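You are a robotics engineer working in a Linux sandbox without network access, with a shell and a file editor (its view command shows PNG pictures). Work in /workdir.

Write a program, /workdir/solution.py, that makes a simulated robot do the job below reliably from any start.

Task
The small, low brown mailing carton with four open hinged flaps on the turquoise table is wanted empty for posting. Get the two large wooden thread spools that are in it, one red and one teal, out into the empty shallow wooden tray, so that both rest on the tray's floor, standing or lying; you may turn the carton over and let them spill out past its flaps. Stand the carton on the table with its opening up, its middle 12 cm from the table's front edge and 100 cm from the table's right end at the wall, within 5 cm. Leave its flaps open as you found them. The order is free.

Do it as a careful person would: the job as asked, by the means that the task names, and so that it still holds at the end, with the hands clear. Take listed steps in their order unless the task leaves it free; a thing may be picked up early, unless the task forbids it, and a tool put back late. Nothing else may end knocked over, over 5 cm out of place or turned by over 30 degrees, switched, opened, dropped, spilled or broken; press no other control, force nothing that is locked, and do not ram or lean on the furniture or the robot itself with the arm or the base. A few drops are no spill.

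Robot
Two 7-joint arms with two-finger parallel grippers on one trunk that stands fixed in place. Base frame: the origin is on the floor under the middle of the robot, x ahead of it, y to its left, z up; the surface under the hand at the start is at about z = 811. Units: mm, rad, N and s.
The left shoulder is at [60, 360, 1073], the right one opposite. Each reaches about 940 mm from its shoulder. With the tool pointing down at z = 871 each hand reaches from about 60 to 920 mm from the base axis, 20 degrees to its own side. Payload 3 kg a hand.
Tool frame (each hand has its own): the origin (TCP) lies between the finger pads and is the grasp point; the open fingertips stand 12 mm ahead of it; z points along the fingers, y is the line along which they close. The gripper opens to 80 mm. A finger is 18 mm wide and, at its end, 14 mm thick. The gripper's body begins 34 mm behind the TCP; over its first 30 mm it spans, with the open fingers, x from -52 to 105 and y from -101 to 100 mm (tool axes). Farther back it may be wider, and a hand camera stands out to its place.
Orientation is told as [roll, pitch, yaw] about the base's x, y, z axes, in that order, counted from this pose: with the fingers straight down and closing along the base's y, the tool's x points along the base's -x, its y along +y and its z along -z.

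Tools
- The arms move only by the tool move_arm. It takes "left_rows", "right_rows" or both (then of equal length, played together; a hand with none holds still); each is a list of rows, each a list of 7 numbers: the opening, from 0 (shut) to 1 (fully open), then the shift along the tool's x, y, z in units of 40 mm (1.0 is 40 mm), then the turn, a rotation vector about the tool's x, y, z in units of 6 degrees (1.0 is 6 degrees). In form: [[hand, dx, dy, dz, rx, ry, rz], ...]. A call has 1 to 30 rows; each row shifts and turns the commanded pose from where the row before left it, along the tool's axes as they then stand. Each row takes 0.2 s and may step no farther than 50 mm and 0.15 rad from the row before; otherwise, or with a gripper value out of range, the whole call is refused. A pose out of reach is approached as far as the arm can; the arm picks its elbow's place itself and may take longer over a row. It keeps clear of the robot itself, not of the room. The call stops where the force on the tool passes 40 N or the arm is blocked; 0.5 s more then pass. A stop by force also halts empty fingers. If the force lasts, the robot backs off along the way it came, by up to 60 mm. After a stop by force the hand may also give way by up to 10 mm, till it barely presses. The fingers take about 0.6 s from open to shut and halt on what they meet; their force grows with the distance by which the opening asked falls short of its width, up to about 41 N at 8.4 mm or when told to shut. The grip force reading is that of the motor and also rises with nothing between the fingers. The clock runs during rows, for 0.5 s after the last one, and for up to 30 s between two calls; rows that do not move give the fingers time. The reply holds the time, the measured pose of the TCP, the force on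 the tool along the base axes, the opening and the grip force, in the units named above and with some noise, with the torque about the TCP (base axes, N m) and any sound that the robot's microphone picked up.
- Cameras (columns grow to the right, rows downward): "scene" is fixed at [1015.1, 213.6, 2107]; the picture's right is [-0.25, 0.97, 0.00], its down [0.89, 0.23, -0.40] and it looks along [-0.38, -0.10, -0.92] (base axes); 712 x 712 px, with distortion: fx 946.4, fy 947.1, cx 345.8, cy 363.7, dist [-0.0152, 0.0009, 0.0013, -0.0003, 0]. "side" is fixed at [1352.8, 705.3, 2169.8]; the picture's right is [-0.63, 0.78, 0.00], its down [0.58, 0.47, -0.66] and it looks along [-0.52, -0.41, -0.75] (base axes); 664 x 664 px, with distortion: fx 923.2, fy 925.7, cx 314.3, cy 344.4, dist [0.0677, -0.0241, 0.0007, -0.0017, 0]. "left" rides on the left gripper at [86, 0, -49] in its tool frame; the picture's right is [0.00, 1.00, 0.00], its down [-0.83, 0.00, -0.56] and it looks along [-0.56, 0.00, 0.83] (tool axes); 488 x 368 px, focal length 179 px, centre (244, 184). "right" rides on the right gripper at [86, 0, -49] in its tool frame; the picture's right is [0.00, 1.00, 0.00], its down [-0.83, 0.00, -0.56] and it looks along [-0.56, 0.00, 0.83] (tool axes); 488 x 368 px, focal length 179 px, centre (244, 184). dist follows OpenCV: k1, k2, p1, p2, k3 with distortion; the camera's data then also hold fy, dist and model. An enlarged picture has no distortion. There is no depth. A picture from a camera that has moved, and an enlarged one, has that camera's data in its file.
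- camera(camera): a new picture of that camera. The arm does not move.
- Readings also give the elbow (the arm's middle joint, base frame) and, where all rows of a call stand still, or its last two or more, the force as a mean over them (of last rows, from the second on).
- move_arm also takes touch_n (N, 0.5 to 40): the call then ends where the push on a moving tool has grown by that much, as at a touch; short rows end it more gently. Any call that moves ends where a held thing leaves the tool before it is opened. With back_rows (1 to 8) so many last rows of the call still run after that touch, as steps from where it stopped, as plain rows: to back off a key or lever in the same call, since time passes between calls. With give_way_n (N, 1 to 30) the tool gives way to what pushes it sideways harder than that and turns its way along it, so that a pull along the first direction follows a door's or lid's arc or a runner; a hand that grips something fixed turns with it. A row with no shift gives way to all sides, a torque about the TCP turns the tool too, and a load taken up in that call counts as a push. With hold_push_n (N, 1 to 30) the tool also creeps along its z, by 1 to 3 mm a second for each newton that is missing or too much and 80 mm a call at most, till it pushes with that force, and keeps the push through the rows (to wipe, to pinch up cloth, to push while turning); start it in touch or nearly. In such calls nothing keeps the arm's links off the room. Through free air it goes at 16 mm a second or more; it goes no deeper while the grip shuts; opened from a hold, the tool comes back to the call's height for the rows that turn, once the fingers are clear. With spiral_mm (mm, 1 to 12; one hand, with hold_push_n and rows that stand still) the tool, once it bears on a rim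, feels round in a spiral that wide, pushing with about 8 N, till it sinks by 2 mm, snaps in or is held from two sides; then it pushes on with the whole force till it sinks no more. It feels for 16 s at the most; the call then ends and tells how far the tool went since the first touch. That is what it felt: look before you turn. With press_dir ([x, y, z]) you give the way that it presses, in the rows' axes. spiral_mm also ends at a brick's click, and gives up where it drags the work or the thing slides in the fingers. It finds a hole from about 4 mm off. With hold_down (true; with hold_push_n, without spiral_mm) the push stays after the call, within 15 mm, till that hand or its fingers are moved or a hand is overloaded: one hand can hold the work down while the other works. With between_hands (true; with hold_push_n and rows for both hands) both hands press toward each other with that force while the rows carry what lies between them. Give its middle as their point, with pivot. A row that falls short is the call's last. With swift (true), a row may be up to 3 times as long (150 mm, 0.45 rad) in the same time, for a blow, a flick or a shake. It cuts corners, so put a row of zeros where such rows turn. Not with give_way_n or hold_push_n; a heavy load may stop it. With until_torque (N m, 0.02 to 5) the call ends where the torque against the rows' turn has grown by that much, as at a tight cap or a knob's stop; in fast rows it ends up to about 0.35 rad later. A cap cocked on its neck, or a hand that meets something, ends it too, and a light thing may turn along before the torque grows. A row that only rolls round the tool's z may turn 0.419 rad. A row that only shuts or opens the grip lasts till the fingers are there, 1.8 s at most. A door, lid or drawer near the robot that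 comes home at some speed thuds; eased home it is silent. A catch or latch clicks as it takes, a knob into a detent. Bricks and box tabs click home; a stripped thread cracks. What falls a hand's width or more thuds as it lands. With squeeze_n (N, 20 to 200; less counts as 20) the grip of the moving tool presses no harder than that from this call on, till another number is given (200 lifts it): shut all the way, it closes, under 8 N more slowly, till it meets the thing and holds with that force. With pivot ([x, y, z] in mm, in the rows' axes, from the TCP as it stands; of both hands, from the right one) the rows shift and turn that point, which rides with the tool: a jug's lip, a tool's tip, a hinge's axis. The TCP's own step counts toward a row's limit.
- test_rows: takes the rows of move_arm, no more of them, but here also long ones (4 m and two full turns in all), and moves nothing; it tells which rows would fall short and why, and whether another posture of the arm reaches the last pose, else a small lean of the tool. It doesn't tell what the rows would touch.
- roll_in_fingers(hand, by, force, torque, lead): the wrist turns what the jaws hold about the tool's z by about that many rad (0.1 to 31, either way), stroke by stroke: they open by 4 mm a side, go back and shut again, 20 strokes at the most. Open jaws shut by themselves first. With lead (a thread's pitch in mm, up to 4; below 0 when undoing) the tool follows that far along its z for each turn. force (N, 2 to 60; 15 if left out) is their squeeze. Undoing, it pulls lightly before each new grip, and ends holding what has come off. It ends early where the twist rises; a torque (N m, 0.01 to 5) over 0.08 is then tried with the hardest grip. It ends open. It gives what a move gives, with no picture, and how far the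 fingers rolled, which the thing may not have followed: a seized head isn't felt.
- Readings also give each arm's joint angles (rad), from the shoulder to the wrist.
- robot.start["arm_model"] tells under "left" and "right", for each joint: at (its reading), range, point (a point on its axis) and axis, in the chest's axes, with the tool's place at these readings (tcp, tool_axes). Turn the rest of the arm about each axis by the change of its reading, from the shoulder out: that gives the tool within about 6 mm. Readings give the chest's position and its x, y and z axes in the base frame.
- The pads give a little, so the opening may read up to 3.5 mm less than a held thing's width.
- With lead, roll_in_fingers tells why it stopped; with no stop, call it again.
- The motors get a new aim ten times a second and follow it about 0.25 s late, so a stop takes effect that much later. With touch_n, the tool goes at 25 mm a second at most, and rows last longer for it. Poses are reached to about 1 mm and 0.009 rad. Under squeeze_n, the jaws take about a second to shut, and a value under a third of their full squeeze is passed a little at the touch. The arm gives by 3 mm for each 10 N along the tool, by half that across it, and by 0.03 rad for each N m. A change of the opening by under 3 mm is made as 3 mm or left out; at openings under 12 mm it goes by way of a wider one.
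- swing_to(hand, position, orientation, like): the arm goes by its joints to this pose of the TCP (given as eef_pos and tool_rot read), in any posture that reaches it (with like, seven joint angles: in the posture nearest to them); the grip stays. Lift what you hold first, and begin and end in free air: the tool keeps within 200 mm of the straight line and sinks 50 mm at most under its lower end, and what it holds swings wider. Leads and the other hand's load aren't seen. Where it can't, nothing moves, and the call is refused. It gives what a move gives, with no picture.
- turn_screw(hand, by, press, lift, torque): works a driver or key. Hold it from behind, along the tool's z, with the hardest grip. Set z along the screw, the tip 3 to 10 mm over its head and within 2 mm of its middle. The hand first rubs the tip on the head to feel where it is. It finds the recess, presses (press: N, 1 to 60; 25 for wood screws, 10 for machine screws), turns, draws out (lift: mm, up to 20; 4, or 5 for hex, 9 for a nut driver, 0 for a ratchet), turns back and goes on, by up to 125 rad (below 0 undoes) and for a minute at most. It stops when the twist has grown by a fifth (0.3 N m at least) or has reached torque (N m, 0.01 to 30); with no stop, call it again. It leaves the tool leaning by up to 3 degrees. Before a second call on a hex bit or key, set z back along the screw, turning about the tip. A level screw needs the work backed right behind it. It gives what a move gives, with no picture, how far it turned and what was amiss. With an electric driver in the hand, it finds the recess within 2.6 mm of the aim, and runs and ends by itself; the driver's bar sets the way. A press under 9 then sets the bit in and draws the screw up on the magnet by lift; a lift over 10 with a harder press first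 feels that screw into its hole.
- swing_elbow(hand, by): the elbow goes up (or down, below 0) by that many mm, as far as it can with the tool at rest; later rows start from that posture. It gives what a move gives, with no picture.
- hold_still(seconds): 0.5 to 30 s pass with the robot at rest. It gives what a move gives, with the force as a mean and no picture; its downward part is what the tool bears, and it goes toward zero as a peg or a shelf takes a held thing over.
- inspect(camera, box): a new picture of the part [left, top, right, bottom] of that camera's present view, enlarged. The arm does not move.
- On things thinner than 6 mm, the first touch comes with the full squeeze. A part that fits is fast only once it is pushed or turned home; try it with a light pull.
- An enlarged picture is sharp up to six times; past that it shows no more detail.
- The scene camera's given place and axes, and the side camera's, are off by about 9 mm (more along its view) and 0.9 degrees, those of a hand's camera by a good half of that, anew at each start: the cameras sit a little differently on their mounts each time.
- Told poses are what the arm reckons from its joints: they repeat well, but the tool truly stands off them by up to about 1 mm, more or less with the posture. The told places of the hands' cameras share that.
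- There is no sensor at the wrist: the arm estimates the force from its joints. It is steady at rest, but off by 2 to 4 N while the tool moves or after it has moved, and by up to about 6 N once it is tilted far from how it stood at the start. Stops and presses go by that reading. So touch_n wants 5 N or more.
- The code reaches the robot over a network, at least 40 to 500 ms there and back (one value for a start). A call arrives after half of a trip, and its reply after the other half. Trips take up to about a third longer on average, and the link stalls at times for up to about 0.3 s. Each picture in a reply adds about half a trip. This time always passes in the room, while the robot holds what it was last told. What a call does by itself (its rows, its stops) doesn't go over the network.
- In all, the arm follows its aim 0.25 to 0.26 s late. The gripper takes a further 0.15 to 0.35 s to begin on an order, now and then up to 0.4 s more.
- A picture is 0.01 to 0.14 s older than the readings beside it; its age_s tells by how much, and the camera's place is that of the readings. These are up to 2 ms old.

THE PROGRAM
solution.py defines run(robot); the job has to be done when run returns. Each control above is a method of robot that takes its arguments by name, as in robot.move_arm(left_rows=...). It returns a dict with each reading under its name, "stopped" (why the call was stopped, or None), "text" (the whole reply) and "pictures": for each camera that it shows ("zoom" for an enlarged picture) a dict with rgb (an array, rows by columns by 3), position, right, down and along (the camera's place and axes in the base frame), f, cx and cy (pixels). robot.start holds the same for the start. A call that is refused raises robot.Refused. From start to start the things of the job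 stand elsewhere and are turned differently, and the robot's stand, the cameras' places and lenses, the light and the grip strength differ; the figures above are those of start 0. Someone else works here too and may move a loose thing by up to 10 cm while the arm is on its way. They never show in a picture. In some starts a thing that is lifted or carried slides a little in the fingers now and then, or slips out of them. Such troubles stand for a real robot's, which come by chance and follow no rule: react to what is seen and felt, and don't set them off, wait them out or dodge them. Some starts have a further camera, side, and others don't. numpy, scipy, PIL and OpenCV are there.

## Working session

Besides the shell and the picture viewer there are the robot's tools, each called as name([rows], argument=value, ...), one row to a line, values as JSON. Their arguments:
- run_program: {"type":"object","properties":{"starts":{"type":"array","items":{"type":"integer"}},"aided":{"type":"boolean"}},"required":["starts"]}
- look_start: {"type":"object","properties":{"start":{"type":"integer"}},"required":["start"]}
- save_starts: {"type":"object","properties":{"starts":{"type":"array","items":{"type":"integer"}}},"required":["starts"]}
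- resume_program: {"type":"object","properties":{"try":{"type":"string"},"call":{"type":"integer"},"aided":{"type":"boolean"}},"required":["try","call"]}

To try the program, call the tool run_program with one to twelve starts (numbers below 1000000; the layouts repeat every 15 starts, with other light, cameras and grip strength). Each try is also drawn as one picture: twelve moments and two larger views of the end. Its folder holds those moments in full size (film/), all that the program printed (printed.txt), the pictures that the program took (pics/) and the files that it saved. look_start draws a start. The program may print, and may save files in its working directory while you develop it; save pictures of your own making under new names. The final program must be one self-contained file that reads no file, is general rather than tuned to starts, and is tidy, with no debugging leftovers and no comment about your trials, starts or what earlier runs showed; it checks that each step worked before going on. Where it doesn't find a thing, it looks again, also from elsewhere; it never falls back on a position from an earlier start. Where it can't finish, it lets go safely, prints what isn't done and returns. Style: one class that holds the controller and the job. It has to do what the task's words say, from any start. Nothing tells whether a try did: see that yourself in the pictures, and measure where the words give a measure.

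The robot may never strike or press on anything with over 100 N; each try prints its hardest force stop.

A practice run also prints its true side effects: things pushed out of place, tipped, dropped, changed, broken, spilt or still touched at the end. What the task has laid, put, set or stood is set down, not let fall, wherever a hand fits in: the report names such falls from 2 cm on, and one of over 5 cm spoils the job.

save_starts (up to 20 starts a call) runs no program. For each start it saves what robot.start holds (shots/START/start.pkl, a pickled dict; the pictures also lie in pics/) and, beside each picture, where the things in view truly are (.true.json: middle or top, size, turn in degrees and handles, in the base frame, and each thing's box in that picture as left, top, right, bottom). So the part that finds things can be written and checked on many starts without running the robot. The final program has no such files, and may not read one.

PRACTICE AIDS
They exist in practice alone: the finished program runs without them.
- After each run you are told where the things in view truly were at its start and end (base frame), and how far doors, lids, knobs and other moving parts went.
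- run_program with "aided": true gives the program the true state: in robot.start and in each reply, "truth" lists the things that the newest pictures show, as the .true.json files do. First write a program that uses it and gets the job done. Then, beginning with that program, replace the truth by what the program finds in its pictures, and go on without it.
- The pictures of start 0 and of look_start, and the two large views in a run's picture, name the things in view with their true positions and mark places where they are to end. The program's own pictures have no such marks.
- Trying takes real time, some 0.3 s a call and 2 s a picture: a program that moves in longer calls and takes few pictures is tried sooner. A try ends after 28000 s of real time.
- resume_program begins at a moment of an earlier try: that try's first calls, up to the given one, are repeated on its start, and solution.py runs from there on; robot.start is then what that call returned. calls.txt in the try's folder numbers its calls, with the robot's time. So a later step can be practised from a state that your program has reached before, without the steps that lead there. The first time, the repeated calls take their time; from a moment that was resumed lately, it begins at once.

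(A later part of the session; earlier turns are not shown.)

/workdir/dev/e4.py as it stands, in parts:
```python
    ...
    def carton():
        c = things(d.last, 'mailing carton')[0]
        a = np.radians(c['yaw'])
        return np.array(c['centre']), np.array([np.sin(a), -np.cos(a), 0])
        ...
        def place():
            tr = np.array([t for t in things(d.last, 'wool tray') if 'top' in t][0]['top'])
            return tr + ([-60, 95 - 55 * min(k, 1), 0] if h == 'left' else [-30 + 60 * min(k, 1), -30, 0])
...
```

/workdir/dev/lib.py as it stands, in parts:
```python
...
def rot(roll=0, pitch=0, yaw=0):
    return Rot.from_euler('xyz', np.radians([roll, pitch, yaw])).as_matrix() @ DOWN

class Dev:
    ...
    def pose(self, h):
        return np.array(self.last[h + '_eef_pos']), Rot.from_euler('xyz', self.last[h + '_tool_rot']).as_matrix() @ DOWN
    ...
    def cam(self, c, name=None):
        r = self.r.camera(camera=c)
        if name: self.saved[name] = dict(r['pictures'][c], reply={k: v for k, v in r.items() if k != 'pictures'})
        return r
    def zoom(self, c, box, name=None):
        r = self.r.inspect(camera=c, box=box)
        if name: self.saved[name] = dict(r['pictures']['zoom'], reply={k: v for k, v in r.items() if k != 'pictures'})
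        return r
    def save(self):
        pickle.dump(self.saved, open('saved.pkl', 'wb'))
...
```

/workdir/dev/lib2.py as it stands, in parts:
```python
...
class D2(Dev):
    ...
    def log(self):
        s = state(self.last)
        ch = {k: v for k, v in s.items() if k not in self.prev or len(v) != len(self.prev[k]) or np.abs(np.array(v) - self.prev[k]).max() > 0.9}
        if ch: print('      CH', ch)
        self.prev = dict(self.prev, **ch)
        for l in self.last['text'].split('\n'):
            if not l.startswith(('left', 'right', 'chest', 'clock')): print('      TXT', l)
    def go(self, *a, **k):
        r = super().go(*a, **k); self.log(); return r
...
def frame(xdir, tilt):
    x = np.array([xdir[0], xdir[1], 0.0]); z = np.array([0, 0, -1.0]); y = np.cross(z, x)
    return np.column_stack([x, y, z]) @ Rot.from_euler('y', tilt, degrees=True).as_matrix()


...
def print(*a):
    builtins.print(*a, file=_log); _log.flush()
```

View /workdir/start0/pics/000_scene.png

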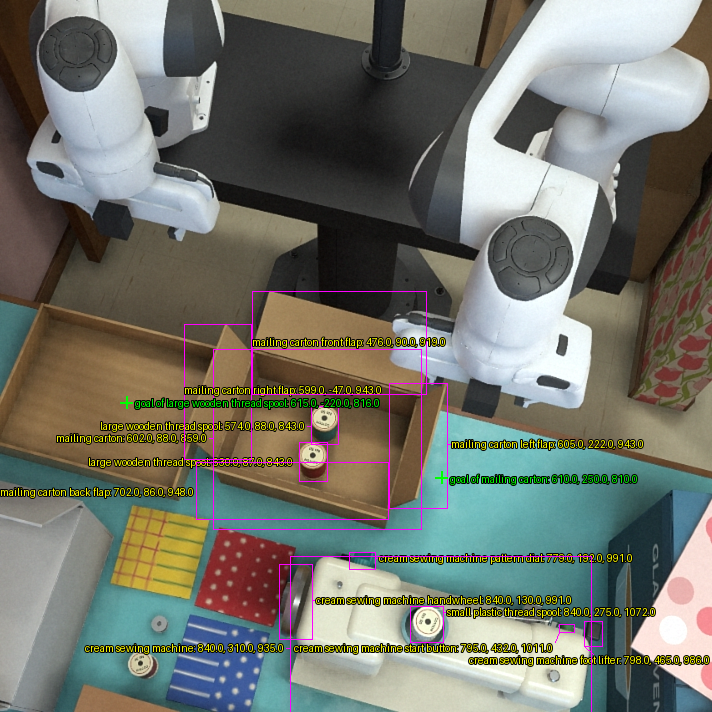

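```bash
cd /workdir; cat mont.py summ.py dev/events.py; ls view; ls runs/006_start8 runs/005_start0 runs/005_start0/pics; python3 -c "
import json,glob
for i in range(20):
    th={}
    for f in glob.glob(f'shots/{i}/pics/*.true.json'):
        for t in json.load(open(f))['things']:
            th.setdefault(t['name'],t)
    c=th.get('mailing carton');T=th['turquoise table top']['top']
    tr=[t for f in glob.glob(f'shots/{i}/pics/*.true.json') for t in json.load(open(f))['things'] if t['name']=='wool tray' and 'top' in t]
    print(i,T,c['centre'],c['yaw'],tr[0]['top'],tr[0]['yaw'])
"
```

```text
import pickle, sys
import numpy as np, cv2
def mont(starts,cam,out,cols=4,size=(500,500)):
    ims=[]
    for s in starts:
        d=pickle.load(open(f'shots/{s}/start.pkl','rb'))
        im=d['pictures'][cam]['rgb'][:,:,::-1] if cam in d['pictures'] else np.zeros((10,10,3),np.uint8)
        im=cv2.resize(np.ascontiguousarray(im),size,interpolation=cv2.INTER_AREA)
        cv2.putText(im,str(s),(5,25),0,0.9,(0,255,255),2)
        ims.append(im)
    while len(ims)%cols: ims.append(np.zeros_like(ims[0]))
    cv2.imwrite(out,np.vstack([np.hstack(ims[i:i+cols]) for i in range(0,len(ims),cols)]))
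mont(range(0,6),'scene','view/scene_a.png',3,(640,640))
mont(range(6,12),'scene','view/scene_b.png',3,(640,640))
mont(range(12,18),'scene','view/scene_c.png',3,(640,640))
mont(range(0,16),'right','view/right_a.png',4,(488,368))
mont(range(0,16),'left','view/left_a.png',4,(488,368))
import pickle, json, glob
import numpy as np
for s in range(20):
    d=pickle.load(open(f'shots/{s}/start.pkl','rb'))
    th={}
    for f in glob.glob(f'shots/{s}/pics/*.true.json'):
        for t in json.load(open(f))['things']:
            k=t['name']+str(t.get('centre') if 'spool' in t['name'] else '')
            th[k]=t
    print('==',s,list(d['pictures']),d['left_eef_pos'],d['right_eef_pos'],d['chest position'],d['chest axes'][0], d['pictures']['scene']['position'],d['pictures']['scene']['rgb'].shape,d['pictures']['left']['rgb'].shape,d['pictures']['left']['f'])
    for k,t in sorted(th.items()):
        if 'machine ' in k: continue
        if 'flap' in k: print('   ',t['name'],t['centre'],t['now'])
        else: print('   ',t['name'],t.get('centre',t.get('top')),t.get('size'),t.get('yaw'),t.get('tilt'))
import sys,re,ast,numpy as np
for dname in sys.argv[1:]:
    L=open(dname+'/log.txt').read().split('\n')
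    print('==',dname)
    held=False; off=None; prev={}; last=''; tcp=None
    for l in L:
        m=re.match(r'(left|right) go .*-> \[(.*?)\].* w ([\d.]+) stopped (.*) t ([\d.]+)',l)
        if m:
            tcp=np.array(m[2].split(),float); w=float(m[3]); t=m[5]
            if m[4]!='None' and 'changed by as much' not in m[4]: print('   STOP',t,tcp,m[4][:150])
        m=re.match(r'(left|right) jaw (\d+) -> ([\d.]+) ([\d.]+)',l)
        if m:
            held=m[2]=='0'; off=None
            if held: print('   grip',m[3],m[4],tcp)
        if 'TXT' in l and 'changed by as much' not in l: print('   ',l.strip()[:200])
        if 'CH' in l:
            ch=ast.literal_eval(l.split('CH')[1].strip())
            for k,v in ch.items():
                if k=='flaps': continue
                v=np.array(v)
                if k in prev:
                    if held and tcp is not None and (np.linalg.norm(v[:3]-tcp)<45 or k=='carton'):
                        o=v[:3]-tcp
                        if off is not None and np.linalg.norm(o-off)>2.5: print('   slide',k,t,tcp,np.round(o-off,1),v[3:])
                        off=o
                    elif np.abs(v-prev[k]).max()>3 and not any(np.abs(v-p).max()<3 for kk,p in prev.items() if len(p)==len(v)): print('   MOVE',k,t,'tcp',tcp,prev[k],'->',v,'held' if held else '')
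                prev[k]=v
        if l.startswith('goal'): print('  ',l[:260])
left_a.png
right_a.png
scene_a.png
scene_b.png
scene_c.png
side_a.png
t.png
runs/005_start0:
calls.txt
film
film.png
log.txt
pics
printed.txt
solution.py

runs/005_start0/pics:
000_left.json
000_left.png
000_right.json
000_right.png
000_scene.json
000_scene.png
000_side.json
000_side.png

runs/006_start8:
calls.txt
film
film.png
log.txt
pics
printed.txt
solution.py
0 [840.0, -50.0, 811.0] [602.0, 88.0, 859.0] -91.0 [615.0, -220.0, 816.0] -90.0
1 [840.0, -100.0, 811.0] [604.0, 3.0, 859.0] -2.0 [615.0, -270.0, 816.0] -90.0
2 [890.0, -50.0, 811.0] [640.0, 136.0, 859.0] -90.0 [665.0, -220.0, 816.0] -90.0
3 [790.0, -50.0, 811.0] [550.0, 124.0, 859.0] -92.0 [565.0, -220.0, 816.0] -90.0
4 [890.0, 0.0, 811.0] [660.0, 160.0, 859.0] -90.0 [665.0, -170.0, 816.0] -90.0
5 [890.0, -50.0, 811.0] [643.0, 137.0, 859.0] 179.0 [665.0, -220.0, 816.0] -90.0
6 [840.0, -50.0, 811.0] [610.0, 110.0, 859.0] -90.0 [615.0, -220.0, 816.0] -90.0
7 [890.0, -50.0, 811.0] [660.0, 110.0, 859.0] -90.0 [665.0, -220.0, 816.0] -90.0
8 [890.0, -100.0, 811.0] [660.0, 60.0, 859.0] -90.0 [665.0, -270.0, 816.0] -90.0
9 [840.0, -50.0, 811.0] [610.0, 110.0, 859.0] -90.0 [615.0, -220.0, 816.0] -90.0
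10 [890.0, -50.0, 811.0] [660.0, 110.0, 859.0] -90.0 [665.0, -220.0, 816.0] -90.0
11 [890.0, -100.0, 811.0] [660.0, 60.0, 859.0] -90.0 [665.0, -270.0, 816.0] -90.0
12 [890.0, -100.0, 811.0] [660.0, 60.0, 859.0] -90.0 [665.0, -270.0, 816.0] -90.0
13 [890.0, -100.0, 811.0] [660.0, 60.0, 859.0] -90.0 [665.0, -270.0, 816.0] -90.0
14 [890.0, -100.0, 811.0] [660.0, 60.0, 859.0] -90.0 [665.0, -270.0, 816.0] -90.0
15 [840.0, -50.0, 811.0] [602.0, 88.0, 859.0] -91.0 [615.0, -220.0, 816.0] -90.0
16 [840.0, -100.0, 811.0] [604.0, 3.0, 859.0] -2.0 [615.0, -270.0, 816.0] -90.0
17 [890.0, -50.0, 811.0] [640.0, 136.0, 859.0] -90.0 [665.0, -220.0, 816.0] -90.0
18 [790.0, -50.0, 811.0] [550.0, 124.0, 859.0] -92.0 [565.0, -220.0, 816.0] -90.0
19 [890.0, 0.0, 811.0] [660.0, 160.0, 859.0] -90.0 [665.0, -170.0, 816.0] -90.0
```

```bash
cd /workdir; cat > dev/e5.py <<'EOF'
import builtins
_log = open('log.txt', 'w')
def print(*a):
    builtins.print(*a, file=_log); _log.flush()
def run(robot):
    d = D2(robot)
    d.log()
    d.go('left', [330, 560, 1220], rot())
    views = [([520, -330, 1200], 0, 15), ([520, -60, 1220], 0, 20), ([520, 150, 1200], -30, 20), ([520, 100, 1200], 70, 10), ([520, 40, 1200], 170, 10), ([520, -220, 1200], 150, 15)]
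    for i, (p, yaw, tilt) in enumerate(views):
        a = np.radians(yaw)
        d.go('right', p, frame([-np.cos(a), -np.sin(a)], tilt))
        d.cam('right', 'v%d' % i)
        d.zoom('right', [110, 40, 378, 242], 'z%d' % i)
    d.saved['start'] = robot.start
    d.save()
EOF
cat dev/lib.py dev/lib2.py dev/e5.py > solution.py
```

```text
(no output)
```

run_program(starts=[16], aided=true)

```text
start 16: the program ran to its end; ended at 24 s after 19 calls; force stops 0; side effects: none; picture: runs/007_start16/film.png
truly, at the start (base frame, mm): large wooden thread spool middle [605.0, 31.0, 843.0], turned -2.0 degrees; wool tray top [615.0, -270.0, 816.0], turned -90.0 degrees; large wooden thread spool middle [603.0, -25.0, 843.0], turned -2.0 degrees; mailing carton middle [604.0, 3.0, 859.0], turned -2.0 degrees; turquoise table top top [840.0, -100.0, 811.0], turned -90.0 degrees; mailing carton front flap middle [600.0, -123.0, 919.0], turned to 165.2 degrees (shut 0.0, open 170.0); mailing carton back flap middle [607.0, 103.0, 948.0], turned to 110.0 degrees (shut 0.0, open 170.0); wool tray middle [615.0, -270.0, 836.0], turned -90.0 degrees; white carton front flap middle [825.0, -346.0, 1042.0], turned to 62.0 degrees (shut 0.0, open 170.0); cream sewing machine pattern dial middle [779.0, 142.0, 991.0], turned to 0.0 degrees (shut 0.0, open 90.0); mailing carton left flap middle [470.0, 7.0, 943.0], turned to 110.0 degrees (shut 0.0, open 170.0); small plastic thread spool middle [840.0, 225.0, 1072.0], turned -11.0 degrees; mailing carton right flap middle [738.0, -1.0, 943.0], turned to 110.0 degrees (shut 0.0, open 170.0); cream sewing machine start button middle [795.0, 382.0, 1011.0], slid to -0.0 (shut 0.0, open 4.0); cream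 sewing machine stitch length dial middle [779.0, 142.0, 916.0], turned to 90.0 degrees (shut 0.0, open 180.0); white carton left flap middle [915.0, -257.0, 984.0], turned to -0.0 degrees (shut 0.0, open 170.0)
truly, at the end (base frame, mm): large wooden thread spool middle [605.0, 31.0, 843.0], turned -2.0 degrees; wool tray top [615.0, -270.0, 816.0], turned -90.0 degrees; large wooden thread spool middle [603.0, -25.0, 843.0], turned -2.0 degrees; mailing carton middle [604.0, 3.0, 859.0], turned -2.0 degrees; turquoise table top top [840.0, -100.0, 811.0], turned -90.0 degrees; mailing carton front flap middle [600.0, -123.0, 919.0], turned to 165.2 degrees (shut 0.0, open 170.0); mailing carton left flap middle [470.0, 7.0, 943.0], turned to 110.0 degrees (shut 0.0, open 170.0); white carton front flap middle [825.0, -346.0, 1042.0], turned to 62.0 degrees (shut 0.0, open 170.0); wool tray middle [615.0, -270.0, 836.0], turned -90.0 degrees; mailing carton right flap middle [738.0, -1.0, 943.0], turned to 110.0 degrees (shut 0.0, open 170.0); ovenware carton front flap middle [709.0, 626.0, 1079.0], turned to -0.0 degrees (shut 0.0, open 170.0); mailing carton back flap middle [607.0, 103.0, 948.0], turned to 110.0 degrees (shut 0.0, open 170.0); quilting magazine middle [758.0, 603.0, 1083.0], turned -20.0 degrees
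truly, parts that move: mailing carton front flap turns from 0 (shut) to 170 (open) degrees: 165.2 at the start, 165.2 to 165.2 on the way, 165.2 at the end; mailing carton back flap turns from 0 (shut) to 170 (open) degrees: 110 at the start, 110 to 110 on the way, 110 at the end; white carton front flap turns from 0 (shut) to 170 (open) degrees: 62 at the start, 62 to 62 on the way, 62 at the end; cream sewing machine pattern dial turns from 0 (shut) to 90 (open) degrees: 0 at the start, 0 to 0 on the way, 0 at the end; mailing carton left flap turns from 0 (shut) to 170 (open) degrees: 110 at the start, 110 to 110 on the way, 110 at the end; mailing carton right flap turns from 0 (shut) to 170 (open) degrees: 110 at the start, 110 to 110 on the way, 110 at the end; cream sewing machine start button slides from 0 (shut) to 4 (open) mm: -0 at the start, -0 to -0 on the way, -0 at the end; cream sewing machine stitch length dial turns from 0 (shut) to 180 (open) degrees: 90 at the start, 90 to 90 on the way, 90 at the end
```

```bash
cd /workdir; grep -v CH runs/007_start16/log.txt | cut -c1-200; python3 -c "
import pickle,cv2,numpy as np
S=pickle.load(open('runs/007_start16/saved.pkl','rb'))
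for k in 'vz':
    ims=[S[k+str(i)]['rgb'][:,:,::-1] for i in range(6)]
    cv2.imwrite(f'view/{k}.png',np.vstack([np.hstack(ims[:3]),np.hstack(ims[3:])]))
for k in ('v1','z1'): print({a:b for a,b in S[k].items() if a not in('rgb','reply')}, S[k]['reply']['right_eef_pos'],S[k]['reply']['right_tool_rot'])
"
```

```text
left go [ 330  560 1220] -> [ 330.9  559.3 1219.9] ang err 0.0 F [-0.1, 0.0, 0.5] w 80.0 stopped None t 3.7 []
right go [ 520 -330 1200] -> [ 520.  -330.9 1201.1] ang err 0.38 F [-0.9, -0.7, 1.6] w 80.0 stopped None t 5.3 []
right go [ 520  -60 1220] -> [ 518.3  -59.1 1217.7] ang err 0.4 F [-0.4, -2.0, 0.1] w 80.0 stopped None t 8.4 []
right go [ 520  150 1200] -> [ 518.9  149.8 1200.9] ang err 0.09 F [1.0, -0.2, 1.4] w 80.0 stopped None t 11.2 []
right go [ 520  100 1200] -> [ 521.1   99.7 1199.4] ang err 0.56 F [-0.2, -1.0, 0.8] w 80.0 stopped None t 15.4 []
right go [ 520   40 1200] -> [ 519.    40.  1200.2] ang err 0.21 F [0.1, -0.4, 0.8] w 80.0 stopped None t 19.7 []
right go [ 520 -220 1200] -> [ 518.2 -220.3 1199.5] ang err 0.51 F [0.9, 1.7, -0.3] w 80.0 stopped None t 23.0 []Traceback (most recent call last):
  File "<string>", line 7, in <module>
    for k in ('v1','z1'): print({a:b for a,b in S[k].items() if a not in('rgb','reply')}, S[k]['reply']['right_eef_pos'],S[k]['reply']['right_tool_rot'])
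                                                                                          ~~~~~~~~~~~~~^^^^^^^^^^^^^^^^^
KeyError: 'right_eef_pos'
```

View /workdir/view/v.png

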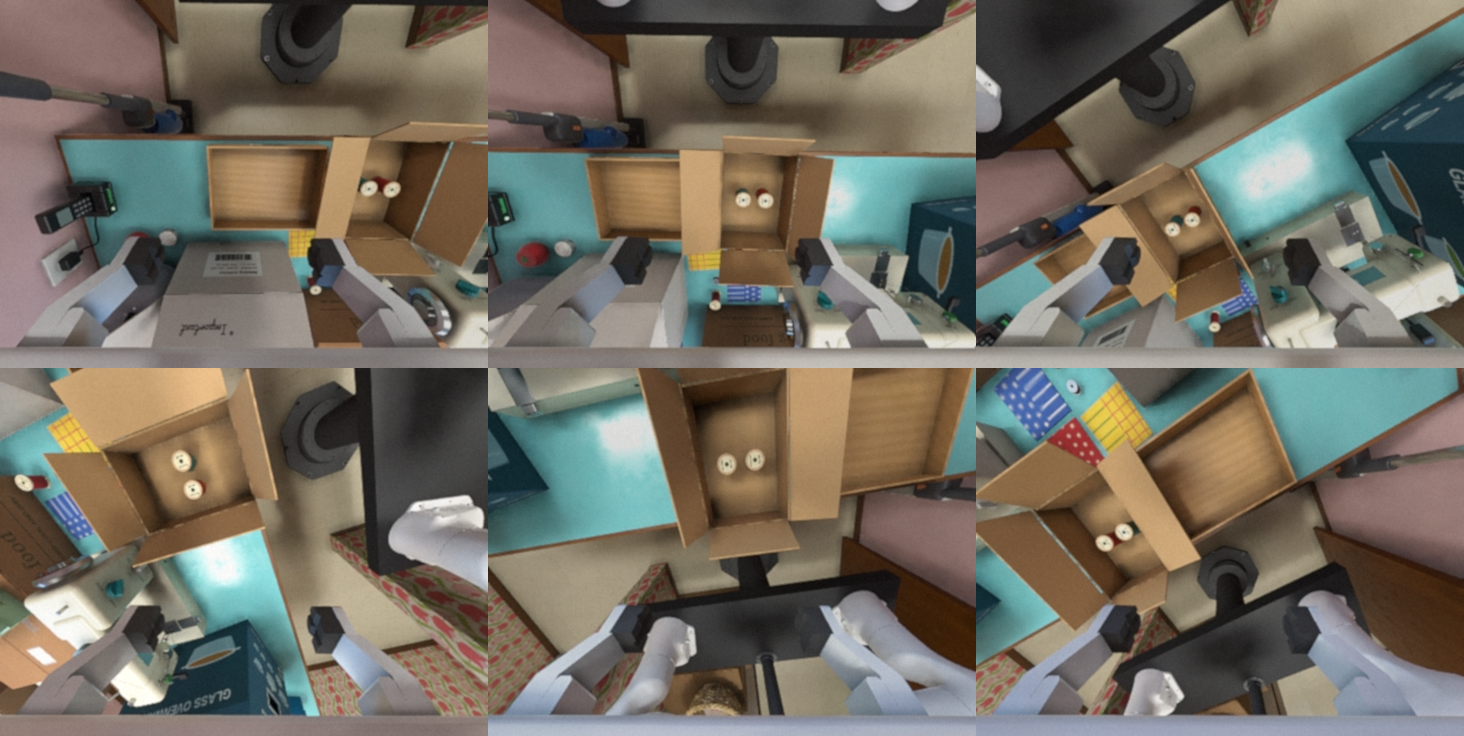

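View /workdir/view/z.png

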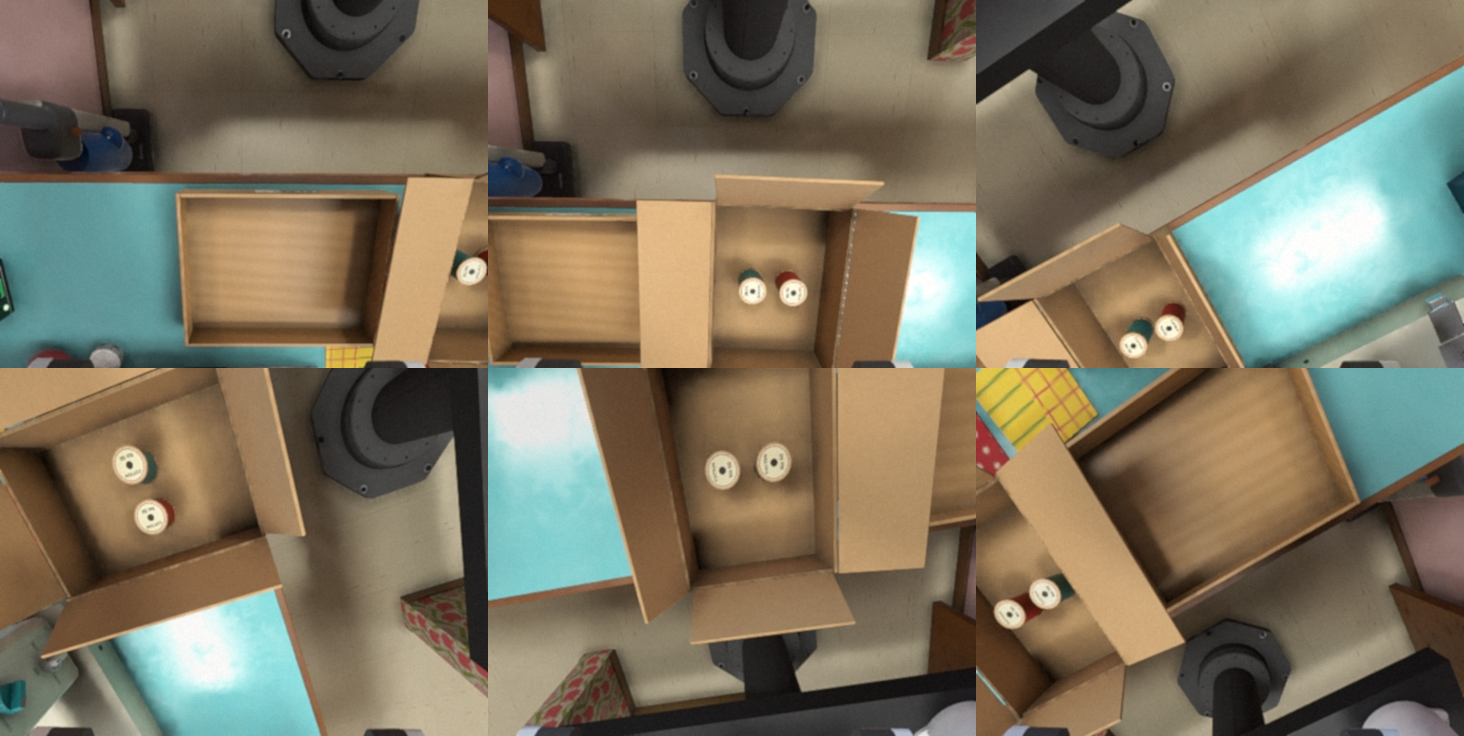

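```bash
cd /workdir; python3 -c "
import pickle,numpy as np
S=pickle.load(open('runs/007_start16/saved.pkl','rb'))
m=S['start']['arm_model']['right']
for k,v in m.items():
    if isinstance(v,list) and isinstance(v[0],dict):
        for j in v: print(j)
    else: print(k,v)
for k in ('v1','z1'): print({a:b for a,b in S[k].items() if a not in('rgb','reply')}, {a:(b if a!='truth' else 0) for a,b in S[k]['reply'].items()})
print(list(S['start']))
"; python3 -c "import numpy,scipy,cv2,sys;print(numpy.__version__,scipy.__version__,cv2.__version__,sys.version)"
```

```text
at [0.12392, -0.12514, 0.09861, 2.13942, 0.01379, 1.12696, 0.21607]
range [[-2.86234, 2.86234], [-1.72788, 1.72788], [-2.86234, 2.86234], [0.10472, 3.03687], [-2.86234, 2.86234], [-0.57596, 3.12414], [-3.64774, 2.07694]]
point [[60.0, -360.0, 0.0], [60.0, -360.0, 0.0], [20.8, -364.9, 313.5], [100.7, -346.7, 323.8], [473.8, -263.7, 233.3], [473.8, -263.7, 233.3], [559.7, -244.9, 126.3]]
axis [[0.0, 0.0, 1.0], [-0.1236, 0.9923, 0.0], [-0.1239, -0.0154, 0.9922], [-0.22, 0.9754, -0.0123], [0.8821, 0.1935, -0.4295], [-0.2143, 0.9768, 0.0001], [-0.0001, 0.0001, -1.0]]
slides [False, False, False, False, False, False, False]
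tcp [559.7, -244.9, 26.3]
tool_axes [[-1.0, 0.0001, 0.0001], [0.0001, 1.0, 0.0001], [-0.0001, 0.0001, -1.0]]
{'position': array([ 455. ,  -59.1, 1293.3]), 'right': array([-0.0019,  1.    , -0.0037]), 'down': array([0.9709, 0.0027, 0.2395]), 'along': array([ 0.2395, -0.0031, -0.9709]), 'f': 179.2, 'cx': 244.0, 'cy': 184.0, 'age_s': 0.029} {'stopped': None, 'text': 'taken', 'taken': '', 'truth': 0}
{'position': array([ 455.1,  -59.4, 1293.4]), 'right': array([-0.0014,  1.    , -0.003 ]), 'down': array([0.9708, 0.0021, 0.2398]), 'along': array([ 0.2398, -0.0026, -0.9708]), 'f': 326.3, 'cx': 244.0, 'cy': 262.3, 'age_s': 0.019} {'stopped': None, 'text': '1.82 times; it has an f, cx and cy of its own', '1.82 times; it has an f, cx and cy of its own': '', 'truth': 0}
['stopped', 'text', 'clock', 'left_eef_pos', 'left_tool_rot', 'left_contact_force', 'left_torque', 'left_width', 'left_grasp_force', 'left_joint angles', 'left_elbow', 'right_eef_pos', 'right_tool_rot', 'right_contact_force', 'right_torque', 'right_width', 'right_grasp_force', 'right_joint angles', 'right_elbow', 'chest position', 'chest axes', 'truth', 'pictures', 'arm_model']
2.3.5 1.16.1 4.12.0 3.13.15 (main, Aug  5 2026, 12:25:43) [GCC 15.3.0]
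```

```bash
mkdir -p /workdir/src; cd /workdir; cat > src/a_geo.py <<'EOF'
"""Empty the mailing carton's two spools into the tray and stand the carton at its place.

The right arm does the work, guided by its hand camera. Lengths are in mm. Angles are in
degrees, poses on the table are [x, y, heading], and a solid is (centre, axes, half sizes).
"""
from types import SimpleNamespace

import cv2
import numpy as np
from scipy import ndimage
from scipy.spatial.transform import Rotation

UP = np.array([0.0, 0.0, 1.0])
TABLE_Z = 811.0
FROM_EDGE, FROM_END = 120.0, 1000.0     # where the carton's middle is wanted
BARE_DEPTH = 252.0                      # the strip of table in front of the sewing things
CLUTTER_HEIGHT = 300.0
TRAVEL_Z = TABLE_Z + 270.0

SPOOL_RADIUS, SPOOL_HALF = 19.0, 28.0
CARTON_HALF, CARTON_HEIGHT, CARD = (85.0, 120.0), 96.0, 4.0     # its x points at the low flap
HINGE_HEIGHT, FLAP_LENGTH = (98.0, 93.0), 83.0
USUAL_FLAPS = (165.0, 110.0, 110.0, 110.0)
TRAY_HALF, TRAY_HEIGHT, TRAY_WALL, TRAY_FLOOR = (110.0, 140.0), 50.0, 7.0, 5.0


def unit(v):
    return v / np.maximum(np.linalg.norm(v, axis=-1, keepdims=True), 1e-9)


def dot(a, b):
    return (a * b).sum(-1)


def wrap(angle, low=-180.0):
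    return (angle - low) % 360.0 + low


def heading(angle):
    a = np.radians(angle)
    return np.stack([np.cos(a), np.sin(a), 0.0 * a], -1)


def spin(angle):
    """Rotation about the vertical."""
    x = heading(angle)
    return np.stack([x, np.cross(UP, x), np.broadcast_to(UP, x.shape)], -1)


def tool_axes(yaw, side_lean=0.0, pitch=0.0):
    """Fingers down, turned by yaw and then leant about the tool's x and y."""
    lean = np.stack(np.broadcast_arrays(side_lean, pitch), -1)
    return spin(yaw) @ np.diag([-1.0, 1, -1]) @ Rotation.from_euler('XY', lean, degrees=True).as_matrix()


def tool_angles(axes):
    """The inverse of tool_axes, with the yaw inside the span that the wrist can turn through."""
    yaw, side_lean, pitch = Rotation.from_matrix(np.diag([-1.0, 1, -1]) @ axes).as_euler('ZXY', degrees=True)
    return np.array([wrap(-yaw, -100.0), side_lean, pitch])


def foot(pose):
    return np.array([pose[0], pose[1], TABLE_Z])


def in_frame(pose, point):
    return (point - foot(pose)) @ spin(pose[2])


def open_box(pose, half, height, wall, floor):
    """A floor and four walls."""
    solids = [(foot(pose) + UP * floor / 2, spin(pose[2]), np.array([*half, floor / 2]))]
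    for k in range(4):
        axes = spin(pose[2] + 90 * k)
        solids.append((foot(pose) + axes @ [half[k % 2] - wall / 2, 0, height / 2], axes,
                       np.array([wall / 2, half[1 - k % 2], height / 2])))
    return solids


def tray_solids(tray):
    return open_box(tray, TRAY_HALF, TRAY_HEIGHT, TRAY_WALL, TRAY_FLOOR)


def flap_solid(carton, k):
    """The axes run from the hinge to the tip, along the hinge, and through the card."""
    out, along, _ = spin(carton[2] + 90 * k).T
    angle = np.radians(carton[3 + k])
    rise = UP * np.sin(angle) - out * np.cos(angle)
    hinge = foot(carton) + out * CARTON_HALF[k % 2] + UP * HINGE_HEIGHT[k % 2]
    return (hinge + rise * FLAP_LENGTH / 2, np.column_stack([rise, along, np.cross(rise, along)]),
            np.array([FLAP_LENGTH / 2, CARTON_HALF[1 - k % 2] - 2, CARD / 2]))


def carton_solids(carton):
    """carton is its pose followed by the four flaps' angles."""
    return open_box(carton, CARTON_HALF, CARTON_HEIGHT, CARD, CARD) + [flap_solid(carton, k) for k in range(4)]


def solid_distance(points, solids):
    flat = np.ascontiguousarray(points.reshape(-1, 3).T, np.float32)
    nearest = np.full(flat.shape[1], 1e9, np.float32)
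    for centre, axes, half in solids:
        over = np.abs(np.float32(axes.T) @ flat - np.float32(centre @ axes)[:, None]) - np.float32(half)[:, None]
        depth = np.minimum(over.max(0), 0)
        np.maximum(over, 0, out=over)
        np.minimum(nearest, np.sqrt((over * over).sum(0)) + depth, out=nearest)
    return nearest.reshape(points.shape[:-1])


def spool_distance(points, spool):
    offset = points - spool.centre
    along = offset @ spool.axis
    side = np.sqrt(np.maximum(np.einsum('...i,...i', offset, offset) - along ** 2, 0)) - SPOOL_RADIUS
    end = np.abs(along) - SPOOL_HALF
    return np.hypot(np.maximum(side, 0), np.maximum(end, 0)) + np.minimum(np.maximum(side, end), 0)


def loft(sections, step):
    """Points on the edges of a stack of polygons."""
    rings = np.array(sections, float)
    starts = np.vstack([*rings, *rings[:-1]])
    ends = np.vstack([*np.roll(rings, 1, 1), *rings[1:]])
    points = [np.linspace(a, b, int(np.linalg.norm(b - a) / step) + 2) for a, b in zip(starts, ends)]
    return np.unique(np.round(np.vstack(points), 1), axis=0)


def hand_outline():
    """Points on the shut hand (tool axes), and which way each goes as it opens."""
    def block(x0, x1, y0, y1, z):
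        return [(x0, y0, z), (x1, y0, z), (x1, y1, z), (x0, y1, z)]

    def lozenge(middle, end, y, z):
        side = [(end, -y, z), (middle, -30, z), (middle, 30, z), (end, y, z)]
        return side + [(-a, -b, c) for a, b, c in side]

    finger = loft([block(-9, 9, 0, 14, 12), block(-9, 9, 0, 15, -6), block(-10.5, 10.5, 5, 26, -27)], 8)
    body = np.vstack([
        loft([lozenge(17, 17, 92, -34), lozenge(20, 19, 101, -44)], 9),
        loft([lozenge(20, 19, 101, -52), lozenge(26, 20, 101, -75), lozenge(32, 20, 101, -100)], 12),
        loft([lozenge(44, 22, 95, -110), lozenge(44, 22, 95, -135)], 18),
        loft([block(-52, -20, -17, 17, -44), block(-52, -20, -17, 17, -82)], 10),
        loft([[(98, y, -45), (112, y, -65), (92, y, -79), (77, y, -58)] for y in (-13, 13)], 8),
        np.linspace((85, 0, -63), (30, 0, -87), 8),
        loft([46 * heading(np.arange(0, 360, 30)) + z * UP for z in (-107, -230)], 20)])
    sides = np.repeat([1, -1, 0], [len(finger), len(finger), len(body)])
    return np.vstack([finger, finger * [1, -1, 1], body]), sides


HAND_POINTS, HAND_SIDES = hand_outline()
EOF
cat > /tmp/t.py <<'EOF'
exec(open('src/a_geo.py').read())
import time
print(HAND_POINTS.shape)
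print(tool_angles(tool_axes(200,20,-10)), tool_axes(0).round(2), tool_axes(90,0,15).round(2))
P=np.random.rand(300,900,3)*300+[500,0,800]
S=carton_solids([600,100,180,*USUAL_FLAPS])+tray_solids([600,-200,0])
t=time.time(); d=solid_distance(P,S); print(time.time()-t, P.size/3*len(S)/1e6)
t=time.time(); d=[solid_distance(P[i:i+20],S) for i in range(0,300,20)]; print(time.time()-t)
t=time.time(); d=spool_distance(P,SimpleNamespace(centre=np.array([600,100,843.]),axis=UP)); print(time.time()-t)
EOF
python3 /tmp/t.py
```

```text
(654, 3)
[200.  20. -10.] [[-1.  0.  0.]
 [ 0.  1.  0.]
 [ 0.  0. -1.]] [[-0.   -1.   -0.  ]
 [-0.97  0.   -0.26]
 [ 0.26  0.   -0.97]]
0.03473210334777832 3.78
0.018659114837646484
0.011938333511352539
```

```bash
cd /workdir; cat > src/b_plan.py <<'EOF'
SHOULDER = np.array([60.0, -360.0, 1073.0])
WRIST_BACK, WRIST_OFFSET, WRIST_RADIUS, WRIST_REACH = 207.0, 88.0, 62.0, 708.0
WRIST_TURN = (-112.0, 202.0)
TIP = 12.0                              # the fingertips, ahead of the TCP


def wrist(position, axes):
    """The wrist's centre for each tool pose, and by how much the pose is out of reach."""
    flange = position - WRIST_BACK * axes[..., 2]
    inward = np.einsum('...i,...ij->...j', SHOULDER - flange, axes) * [1, 1, 0]
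    centre = flange + WRIST_OFFSET * np.einsum('...ij,...j->...i', axes, unit(inward))
    turn = wrap(np.degrees(np.arctan2(inward[..., 1], inward[..., 0])), -135.0)
    over = np.maximum(np.linalg.norm(centre - SHOULDER, axis=-1) - WRIST_REACH,
                      np.maximum(WRIST_TURN[0] - turn, turn - WRIST_TURN[1]))
    return centre, np.maximum(over, 0)


def distance(points, solids, spools):
    return np.min([solid_distance(points, solids)] + [spool_distance(points, s) for s in spools], axis=0)


def hand_gaps(position, axes, opening, way, solids, spools, passes=1):
    """Distances from things of n hands, as they stand and as they travel along their ways."""
    points = position[:, None] + HAND_POINTS @ axes.transpose(0, 2, 1)
    points += (HAND_SIDES * opening[:, None] / 2)[..., None] * axes[:, None, :, 1]
    points = np.concatenate([points, wrist(position, axes)[0][:, None]], 1).astype(np.float32)
    radius = np.r_[np.zeros(len(HAND_POINTS)), WRIST_RADIUS]
    share = np.arange(points.shape[1]) * 0.618 % 1
    shares = [0 * share] + [((share + k) / passes) ** 2 for k in range(passes)]
    return np.hstack([distance(points + np.float32(s[:, None] * way[:, None]), solids, spools) - radius for s in shares])


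def crowding(gaps, enough):
    """A cost that falls to nothing when all gaps are wide enough."""
    short = np.maximum(enough - gaps, 0)
    return short.max(1) + 0.02 * np.sqrt((short ** 2).sum(1))


def optimise(build, room, ranges, enough, rng):
    """Search for a plan by evolution.

    build(parameters) gives n plans with a cost and a fault each, room(plans, passes) their
    gaps. Returns the faultless survivors, best first, each with its least gap.
    """
    def judge(parameters):
        plans = build(parameters)
        parts = [take(plans, slice(i, i + 40)) for i in range(0, len(parameters), 40)]
        return plans.cost + 5 * plans.fault + np.concatenate([crowding(room(p, 1), enough) for p in parts])

    def take(plans, index):
        return SimpleNamespace(**{name: value[index] for name, value in vars(plans).items()})

    low, high = np.array(ranges, float).T
    crowd = rng.uniform(low, high, (12000, len(low)))
    crowd = crowd[np.argsort(build(crowd).fault, kind='stable')[:1000]]
    costs = judge(crowd)
    for generation in range(12):
        keep = np.argsort(costs)[:max(40 - 4 * generation, 10)]
        young = np.repeat(crowd[keep], 200 // len(keep), 0)
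        young += rng.normal(size=young.shape) * (rng.random(young.shape) < 0.6) * (high - low) * 0.12 * 0.82 ** generation
        young = np.clip(young, low, high)
        crowd, costs = np.vstack([crowd[keep], young]), np.r_[costs[keep], judge(young)]
    plans = build(crowd[np.argsort(costs)[:12]])
    gaps = room(plans, 12)
    plans.gap, plans.cost = gaps.min(1), plans.cost + crowding(gaps, enough)
    return [take(plans, i) for i in np.argsort(plans.cost) if plans.fault[i] < 0.2]


def way_out(axes, share, length):
    """Away from the work: straight up (share 0), back along the fingers (1), or in between."""
    return length * unit(UP * (1 - share[:, None]) - axes[..., 2] * share[:, None])


def plan_grasp(spool, others, solids, rng):
    """Pinch a spool across its side or, where it lies, by its two ends."""
    upward = unit(UP - spool.axis * spool.axis[2])

    def build(p):
        yaw, side_lean, pitch, slide, pad, offset, opening, share = p.T
        axes = tool_axes(yaw, side_lean, pitch)
        closing, ahead = axes[..., 1], axes[..., 2]
        skew = np.degrees(np.arcsin(np.minimum(np.abs(closing @ spool.axis), 1)))
        by_ends = skew > 50
        skew = np.where(by_ends, 90 - skew, skew)
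        slope = np.tan(np.radians(skew))
        play = np.maximum(np.where(by_ends, 11 - SPOOL_HALF * slope, SPOOL_HALF - 3 - SPOOL_RADIUS * slope), 0)
        line = spool.centre + (slide * play)[:, None] * np.where(by_ends[:, None], upward, spool.axis)
        position = line + offset[:, None] * closing - pad[:, None] * ahead
        way = way_out(axes, share, 150)
        off_middle = np.linalg.norm(np.cross(spool.centre - position, closing), axis=1)
        return SimpleNamespace(
            position=position, axes=axes, opening=opening, way=way,
            cost=0.12 * dot(spool.centre - position, ahead) + 0.05 * (off_middle + skew + np.abs(offset))
            + 0.02 * np.hypot(side_lean, pitch) - 0.02 * opening,
            fault=np.maximum(skew - np.where(by_ends, 18, 33), 0) + wrist(position, axes)[1] + wrist(position + way, axes)[1])

    def room(plans, passes):
        return hand_gaps(plans.position, plans.axes, plans.opening, plans.way, solids, [spool, *others], passes)

    ranges = [(-90, 250), (-40, 40), (-35, 45), (-1, 1), (-6, 6), (-16, 16), (50, 80), (0, 1)]
    return optimise(build, room, ranges, 8.0, rng)


def plan_rake(spool, drag, others, solids, rng):
    """Set one fingertip on top of a spool, so as to draw it along by drag."""
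    flat = unit(spool.axis * [1, 1, 0])
    top = spool.centre + UP * (SPOOL_HALF * abs(spool.axis[2]) + SPOOL_RADIUS * np.hypot(*spool.axis[:2]))
    lead = 10 * (flat * (flat @ unit(drag)) if abs(spool.axis[2]) < 0.7 else unit(drag))

    def build(p):
        yaw, side_lean, pitch, finger, along, opening, share = p.T
        axes = tool_axes(yaw, side_lean, pitch)
        side = np.where(finger > 0, 1.0, -1.0)
        across = side * (opening / 2 + 7) - 7 * np.sign(axes[:, 2, 1])
        tip = np.column_stack([-9 * np.tanh(axes[:, 2, 0] * 12), across, np.full(len(p), TIP)])
        position = top + along[:, None] * lead - np.einsum('nij,nj->ni', axes, tip)
        way = way_out(axes, share, 150)
        return SimpleNamespace(
            position=position, axes=axes, opening=opening, way=way,
            cost=0.02 * np.abs(side_lean) + 0.04 * np.abs(pitch) + 0.8 * along,
            fault=wrist(position, axes)[1] + wrist(position + way, axes)[1] + wrist(position + drag, axes)[1])

    def room(plans, passes):
        hand = plans.position, plans.axes, plans.opening
        return np.hstack([
            hand_gaps(hand[0] + 9 * UP, *hand[1:], plans.way, solids, [spool, *others], passes),
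            hand_gaps(*hand, np.tile(drag, (len(plans.way), 1)), solids, others, passes)])

    ranges = [(-90, 250), (-50, 50), (-35, 45), (-1, 1), (-1, 1), (0, 80), (0, 1)]
    return optimise(build, room, ranges, 7.0, rng)
EOF
cat > /tmp/t.py <<'EOF'
exec(open('src/a_geo.py').read());exec(open('src/b_plan.py').read())
import time
rng=np.random.default_rng(0)
C=np.array([610,110,180,*USUAL_FLAPS])
S=carton_solids(C)+tray_solids([615,-220,0])+[(np.array([840,0,TABLE_Z-50]),np.eye(3),np.array([350,900,50])),(np.array([490+252+200,0,TABLE_Z]),np.eye(3),np.array([200,900,300]))]
def sp(v,u,ax=None):
    return SimpleNamespace(centre=foot(C)+spin(C[2])@[v,u,4+(28 if ax is None else 19)],axis=UP if ax is None else heading(C[2]+ax))
def show(name,P,t):
    if not P: print(name,'none'); return
    p=P[0]; print(name,'gap %.1f cost %.1f'%(p.gap,p.cost),tool_angles(p.axes).round(),'w %.0f'%p.opening,in_frame(C,p.position).round(),unit(p.way).round(1),'%.1fs'%(time.time()-t),flush=True)
for a,o in (((28,0),[(-28,0)]),((-28,0),[(28,0)]),((-28,0),[]),((17,75),[]),((17,-75),[]),((-17,75),[]),((-17,-75),[]),((-17,75),[(-28,0)]),((0,0,0),[]),((0,0,90),[]),((0,0,45),[]),((0,35,0),[]),((0,35,90),[]),((0,55,0),[]),((55,0,90),[]),((-55,0,90),[]),((-55,0),[])):
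    for k in range(2):
        t=time.time(); show(f'grasp {a} {o}',plan_grasp(sp(*a),[sp(*x) for x in o],S,rng),t)
for a in ((0,85),(0,96),(55,96),(-55,96),(0,96,0),(0,87,90),(50,96,0),(-50,96,0),(-60,87,90),(0,-96,0)):
    s=sp(*a); d=foot(C)+spin(C[2])@[10,0,0]-s.centre; d[2]=0; d=unit(d)*60
    for k in range(2):
        t=time.time(); show(f'rake {a}',plan_rake(s,d,[],S,rng),t)
EOF
python3 /tmp/t.py
```

```text
grasp (28, 0) [(-28, 0)] gap 8.1 cost 0.7 [-8.  0. 18.] w 68 [30.  1. 42.] [ 0.1 -0.   1. ] 0.8s
grasp (28, 0) [(-28, 0)] gap 8.2 cost 0.7 [-10.  -1.  18.] w 73 [30. -0. 43.] [ 0.1 -0.   1. ] 0.8s
grasp (-28, 0) [(28, 0)] gap 0.7 cost 7.1 [ 0. -0.  0.] w 75 [-28.   2.  32.] [ 0. -0.  1.] 0.8s
grasp (-28, 0) [(28, 0)] gap -2.0 cost 10.0 [190.  -1.   9.] w 71 [-28.  -0.  27.] [-0. -0.  1.] 0.8s
grasp (-28, 0) [] gap 8.3 cost 0.2 [178.  -3.  34.] w 76 [-28.  -1.  38.] [-0.3  0.   1. ] 0.7s
grasp (-28, 0) [] gap 8.2 cost 0.2 [178.  -3.  34.] w 79 [-29.   1.  39.] [-0.3  0.   0.9] 0.7s
grasp (17, 75) [] gap -1.9 cost 10.4 [-67.   1. -17.] w 78 [15. 74. 23.] [-0.1  0.2  1. ] 0.7s
grasp (17, 75) [] gap -1.9 cost 10.3 [109.   2.   5.] w 79 [17. 76. 24.] [-0.  0.  1.] 0.7s
grasp (17, -75) [] gap -2.0 cost 10.7 [20.  0.  0.] w 80 [ 17. -75.  11.] [0. 0. 1.] 0.7s
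grasp (17, -75) [] gap -1.8 cost 10.6 [239.  -1.   7.] w 61 [ 17. -75.  25.] [-0. -0.  1.] 0.7s
grasp (-17, 75) [] gap -1.9 cost 10.8 [60. -1.  6.] w 75 [-17.  74.  26.] [0. 0. 1.] 0.7s
grasp (-17, 75) [] gap -1.9 cost 10.5 [60. -0.  6.] w 75 [-18.  75.  24.] [0. 0. 1.] 0.7s
grasp (-17, -75) [] gap -2.0 cost 10.7 [-63.  -0.   3.] w 78 [-19. -76.  24.] [ 0. -0.  1.] 0.7s
grasp (-17, -75) [] gap -1.9 cost 10.7 [182.  -0.   0.] w 75 [-17. -74.  11.] [-0.  0.  1.] 0.7s
grasp (-17, 75) [(-28, 0)] gap -1.9 cost 10.8 [73. -3. -1.] w 60 [-19.  76.  27.] [ 0. -0.  1.] 0.8s
grasp (-17, 75) [(-28, 0)] gap -1.9 cost 10.8 [74. -4. -1.] w 67 [-18.  75.  28.] [ 0. -0.  1.] 0.8s
grasp (0, 0, 0) [] gap 7.2 cost 0.7 [180.   0.  25.] w 69 [-8. -7. 26.] [-0. -0.  1.] 0.6s
grasp (0, 0, 0) [] gap 2.9 cost 4.9 [181.  -0.  25.] w 74 [-10.  -2.  25.] [-0.3 -0.   0.9] 0.6s
grasp (0, 0, 90) [] gap 6.1 cost 2.5 [ 0. -2. 18.] w 72 [ 0.  1. 31.] [ 0.1 -0.   1. ] 0.6s
grasp (0, 0, 90) [] gap 5.8 cost 2.0 [180.   1.  20.] w 79 [-2.  1. 27.] [-0. -0.  1.] 0.6s
grasp (0, 0, 45) [] gap -1.5 cost 9.8 [143.  -1.   1.] w 79 [ 1.  2. 21.] [-0.  0.  1.] 0.6s
grasp (0, 0, 45) [] gap 4.8 cost 3.9 [199.   0.  23.] w 72 [-6. -7. 24.] [-0.1 -0.   1. ] 0.6s
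grasp (0, 35, 0) [] gap -1.9 cost 11.1 [180.  -5.  -3.] w 77 [-1. 36. 21.] [0. 0. 1.] 0.6s
grasp (0, 35, 0) [] gap 2.8 cost 6.6 [158.  -3.  29.] w 80 [-15.  24.  24.] [-0.1  0.1  1. ] 0.6s
grasp (0, 35, 90) [] gap -2.0 cost 11.1 [0. 0. 0.] w 67 [ 0. 34. 11.] [0. 0. 1.] 0.6s
grasp (0, 35, 90) [] gap -1.8 cost 10.9 [ 0. -2. -3.] w 80 [ 0. 37. 18.] [-0. -0.  1.] 0.6s
grasp (0, 55, 0) [] gap -2.0 cost 11.2 [90.  0. -0.] w 76 [-3. 55. 16.] [-0. -0.  1.] 0.6s
grasp (0, 55, 0) [] gap -1.8 cost 11.0 [-1.  1. 21.] w 78 [13. 54. 19.] [ 0.2 -0.   1. ] 0.6s
grasp (55, 0, 90) [] gap 8.3 cost 0.2 [-1.  1. 33.] w 75 [54.  1. 29.] [0. 0. 1.] 0.6s
grasp (55, 0, 90) [] gap 5.1 cost 3.2 [180.   0. -32.] w 67 [55. -0. 24.] [0. 0. 1.] 0.6s
grasp (-55, 0, 90) [] gap 2.9 cost 6.2 [  2.   1. -32.] w 67 [-56.   1.  30.] [-0.1 -0.   1. ] 0.6s
grasp (-55, 0, 90) [] gap 5.6 cost 2.8 [ -2.   2. -32.] w 72 [-54.   0.  27.] [0. 0. 1.] 0.6s
grasp (-55, 0) [] gap 8.0 cost 0.2 [ -1.   2. -35.] w 72 [-57.   7.  36.] [0. 0. 1.] 0.6s
grasp (-55, 0) [] gap 8.1 cost 0.1 [ -0.   3. -35.] w 66 [-56.  -1.  36.] [0. 0. 1.] 0.6s
rake (0, 85) gap 1.3 cost 7.8 [147. -32.  25.] w 1 [ 0. 87. 80.] [-0.   0.3  1. ] 1.1s
rake (0, 85) gap 0.9 cost 8.4 [195. -49.   8.] w 28 [-7. 84. 90.] [-0.  0.  1.] 1.0s
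rake (0, 96) gap -0.2 cost 9.9 [141. -24.  31.] w 20 [-10.  76.  70.] [-0.1  0.4  0.9] 1.0s
rake (0, 96) gap -1.5 cost 10.8 [150. -21.  30.] w 66 [-19.  65.  62.] [-0.2  0.4  0.9] 1.0s
rake (55, 96) gap -1.7 cost 9.9 [109. -16.  -4.] w 7 [53. 95. 71.] [0.2 0.  1. ] 1.0s
rake (55, 96) gap -1.8 cost 10.0 [105.  -7.  -2.] w 35 [39. 93. 70.] [0.1 0.  1. ] 1.0s
rake (-55, 96) gap -1.9 cost 10.6 [84. -3. -1.] w 76 [-10.  97.  74.] [ 0. -0.  1.] 1.0s
rake (-55, 96) gap 3.2 cost 5.3 [32. 23. 10.] w 79 [-24.  59.  56.] [-0.   0.1  1. ] 1.0s
rake (0, 96, 0) gap -2.0 cost 11.3 [ -0. -19.   0.] w 46 [-1. 65. 65.] [ 0.  -0.1  1. ] 1.0s
rake (0, 96, 0) gap -1.4 cost 10.6 [140. -29.  38.] w 24 [-12.  82.  49.] [-0.1  0.4  0.9] 1.0s
rake (0, 87, 90) gap -1.3 cost 10.5 [140. -25.  38.] w 35 [-14.  76.  48.] [-0.   0.1  1. ] 1.0s
rake (0, 87, 90) gap -1.8 cost 10.5 [ 91. -14.   4.] w 50 [35. 97. 63.] [0.2 0.1 1. ] 1.0s
rake (50, 96, 0) gap -1.9 cost 10.2 [108. -19.  -1.] w 0 [51. 93. 53.] [0.1 0.  1. ] 1.0s
rake (50, 96, 0) gap -1.8 cost 10.6 [109. -25.  -1.] w 1 [60. 97. 59.] [0. 0. 1.] 1.0s
rake (-50, 96, 0) gap -2.0 cost 10.8 [19. -0.  0.] w 31 [-46.  68.  54.] [ 0. -0.  1.] 1.0s
rake (-50, 96, 0) gap -1.9 cost 10.7 [22. -3.  2.] w 61 [-36.  56.  56.] [ 0. -0.  1.] 1.0s
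rake (-60, 87, 90) gap -2.0 cost 11.1 [ 6. -1. -0.] w 51 [-56.  56.  54.] [-0. -0.  1.] 1.0s
rake (-60, 87, 90) gap -2.0 cost 11.0 [79. -2. -0.] w 56 [-20.  86.  56.] [ 0. -0.  1.] 1.0s
rake (0, -96, 0) gap -2.0 cost 10.6 [23.  0. -0.] w 37 [-14. -66.  54.] [-0.  0.  1.] 1.0s
rake (0, -96, 0) gap -2.0 cost 10.9 [ 26. -11.   3.] w 16 [ -2. -85.  52.] [ 0.1 -0.1  1. ] 1.1s
```

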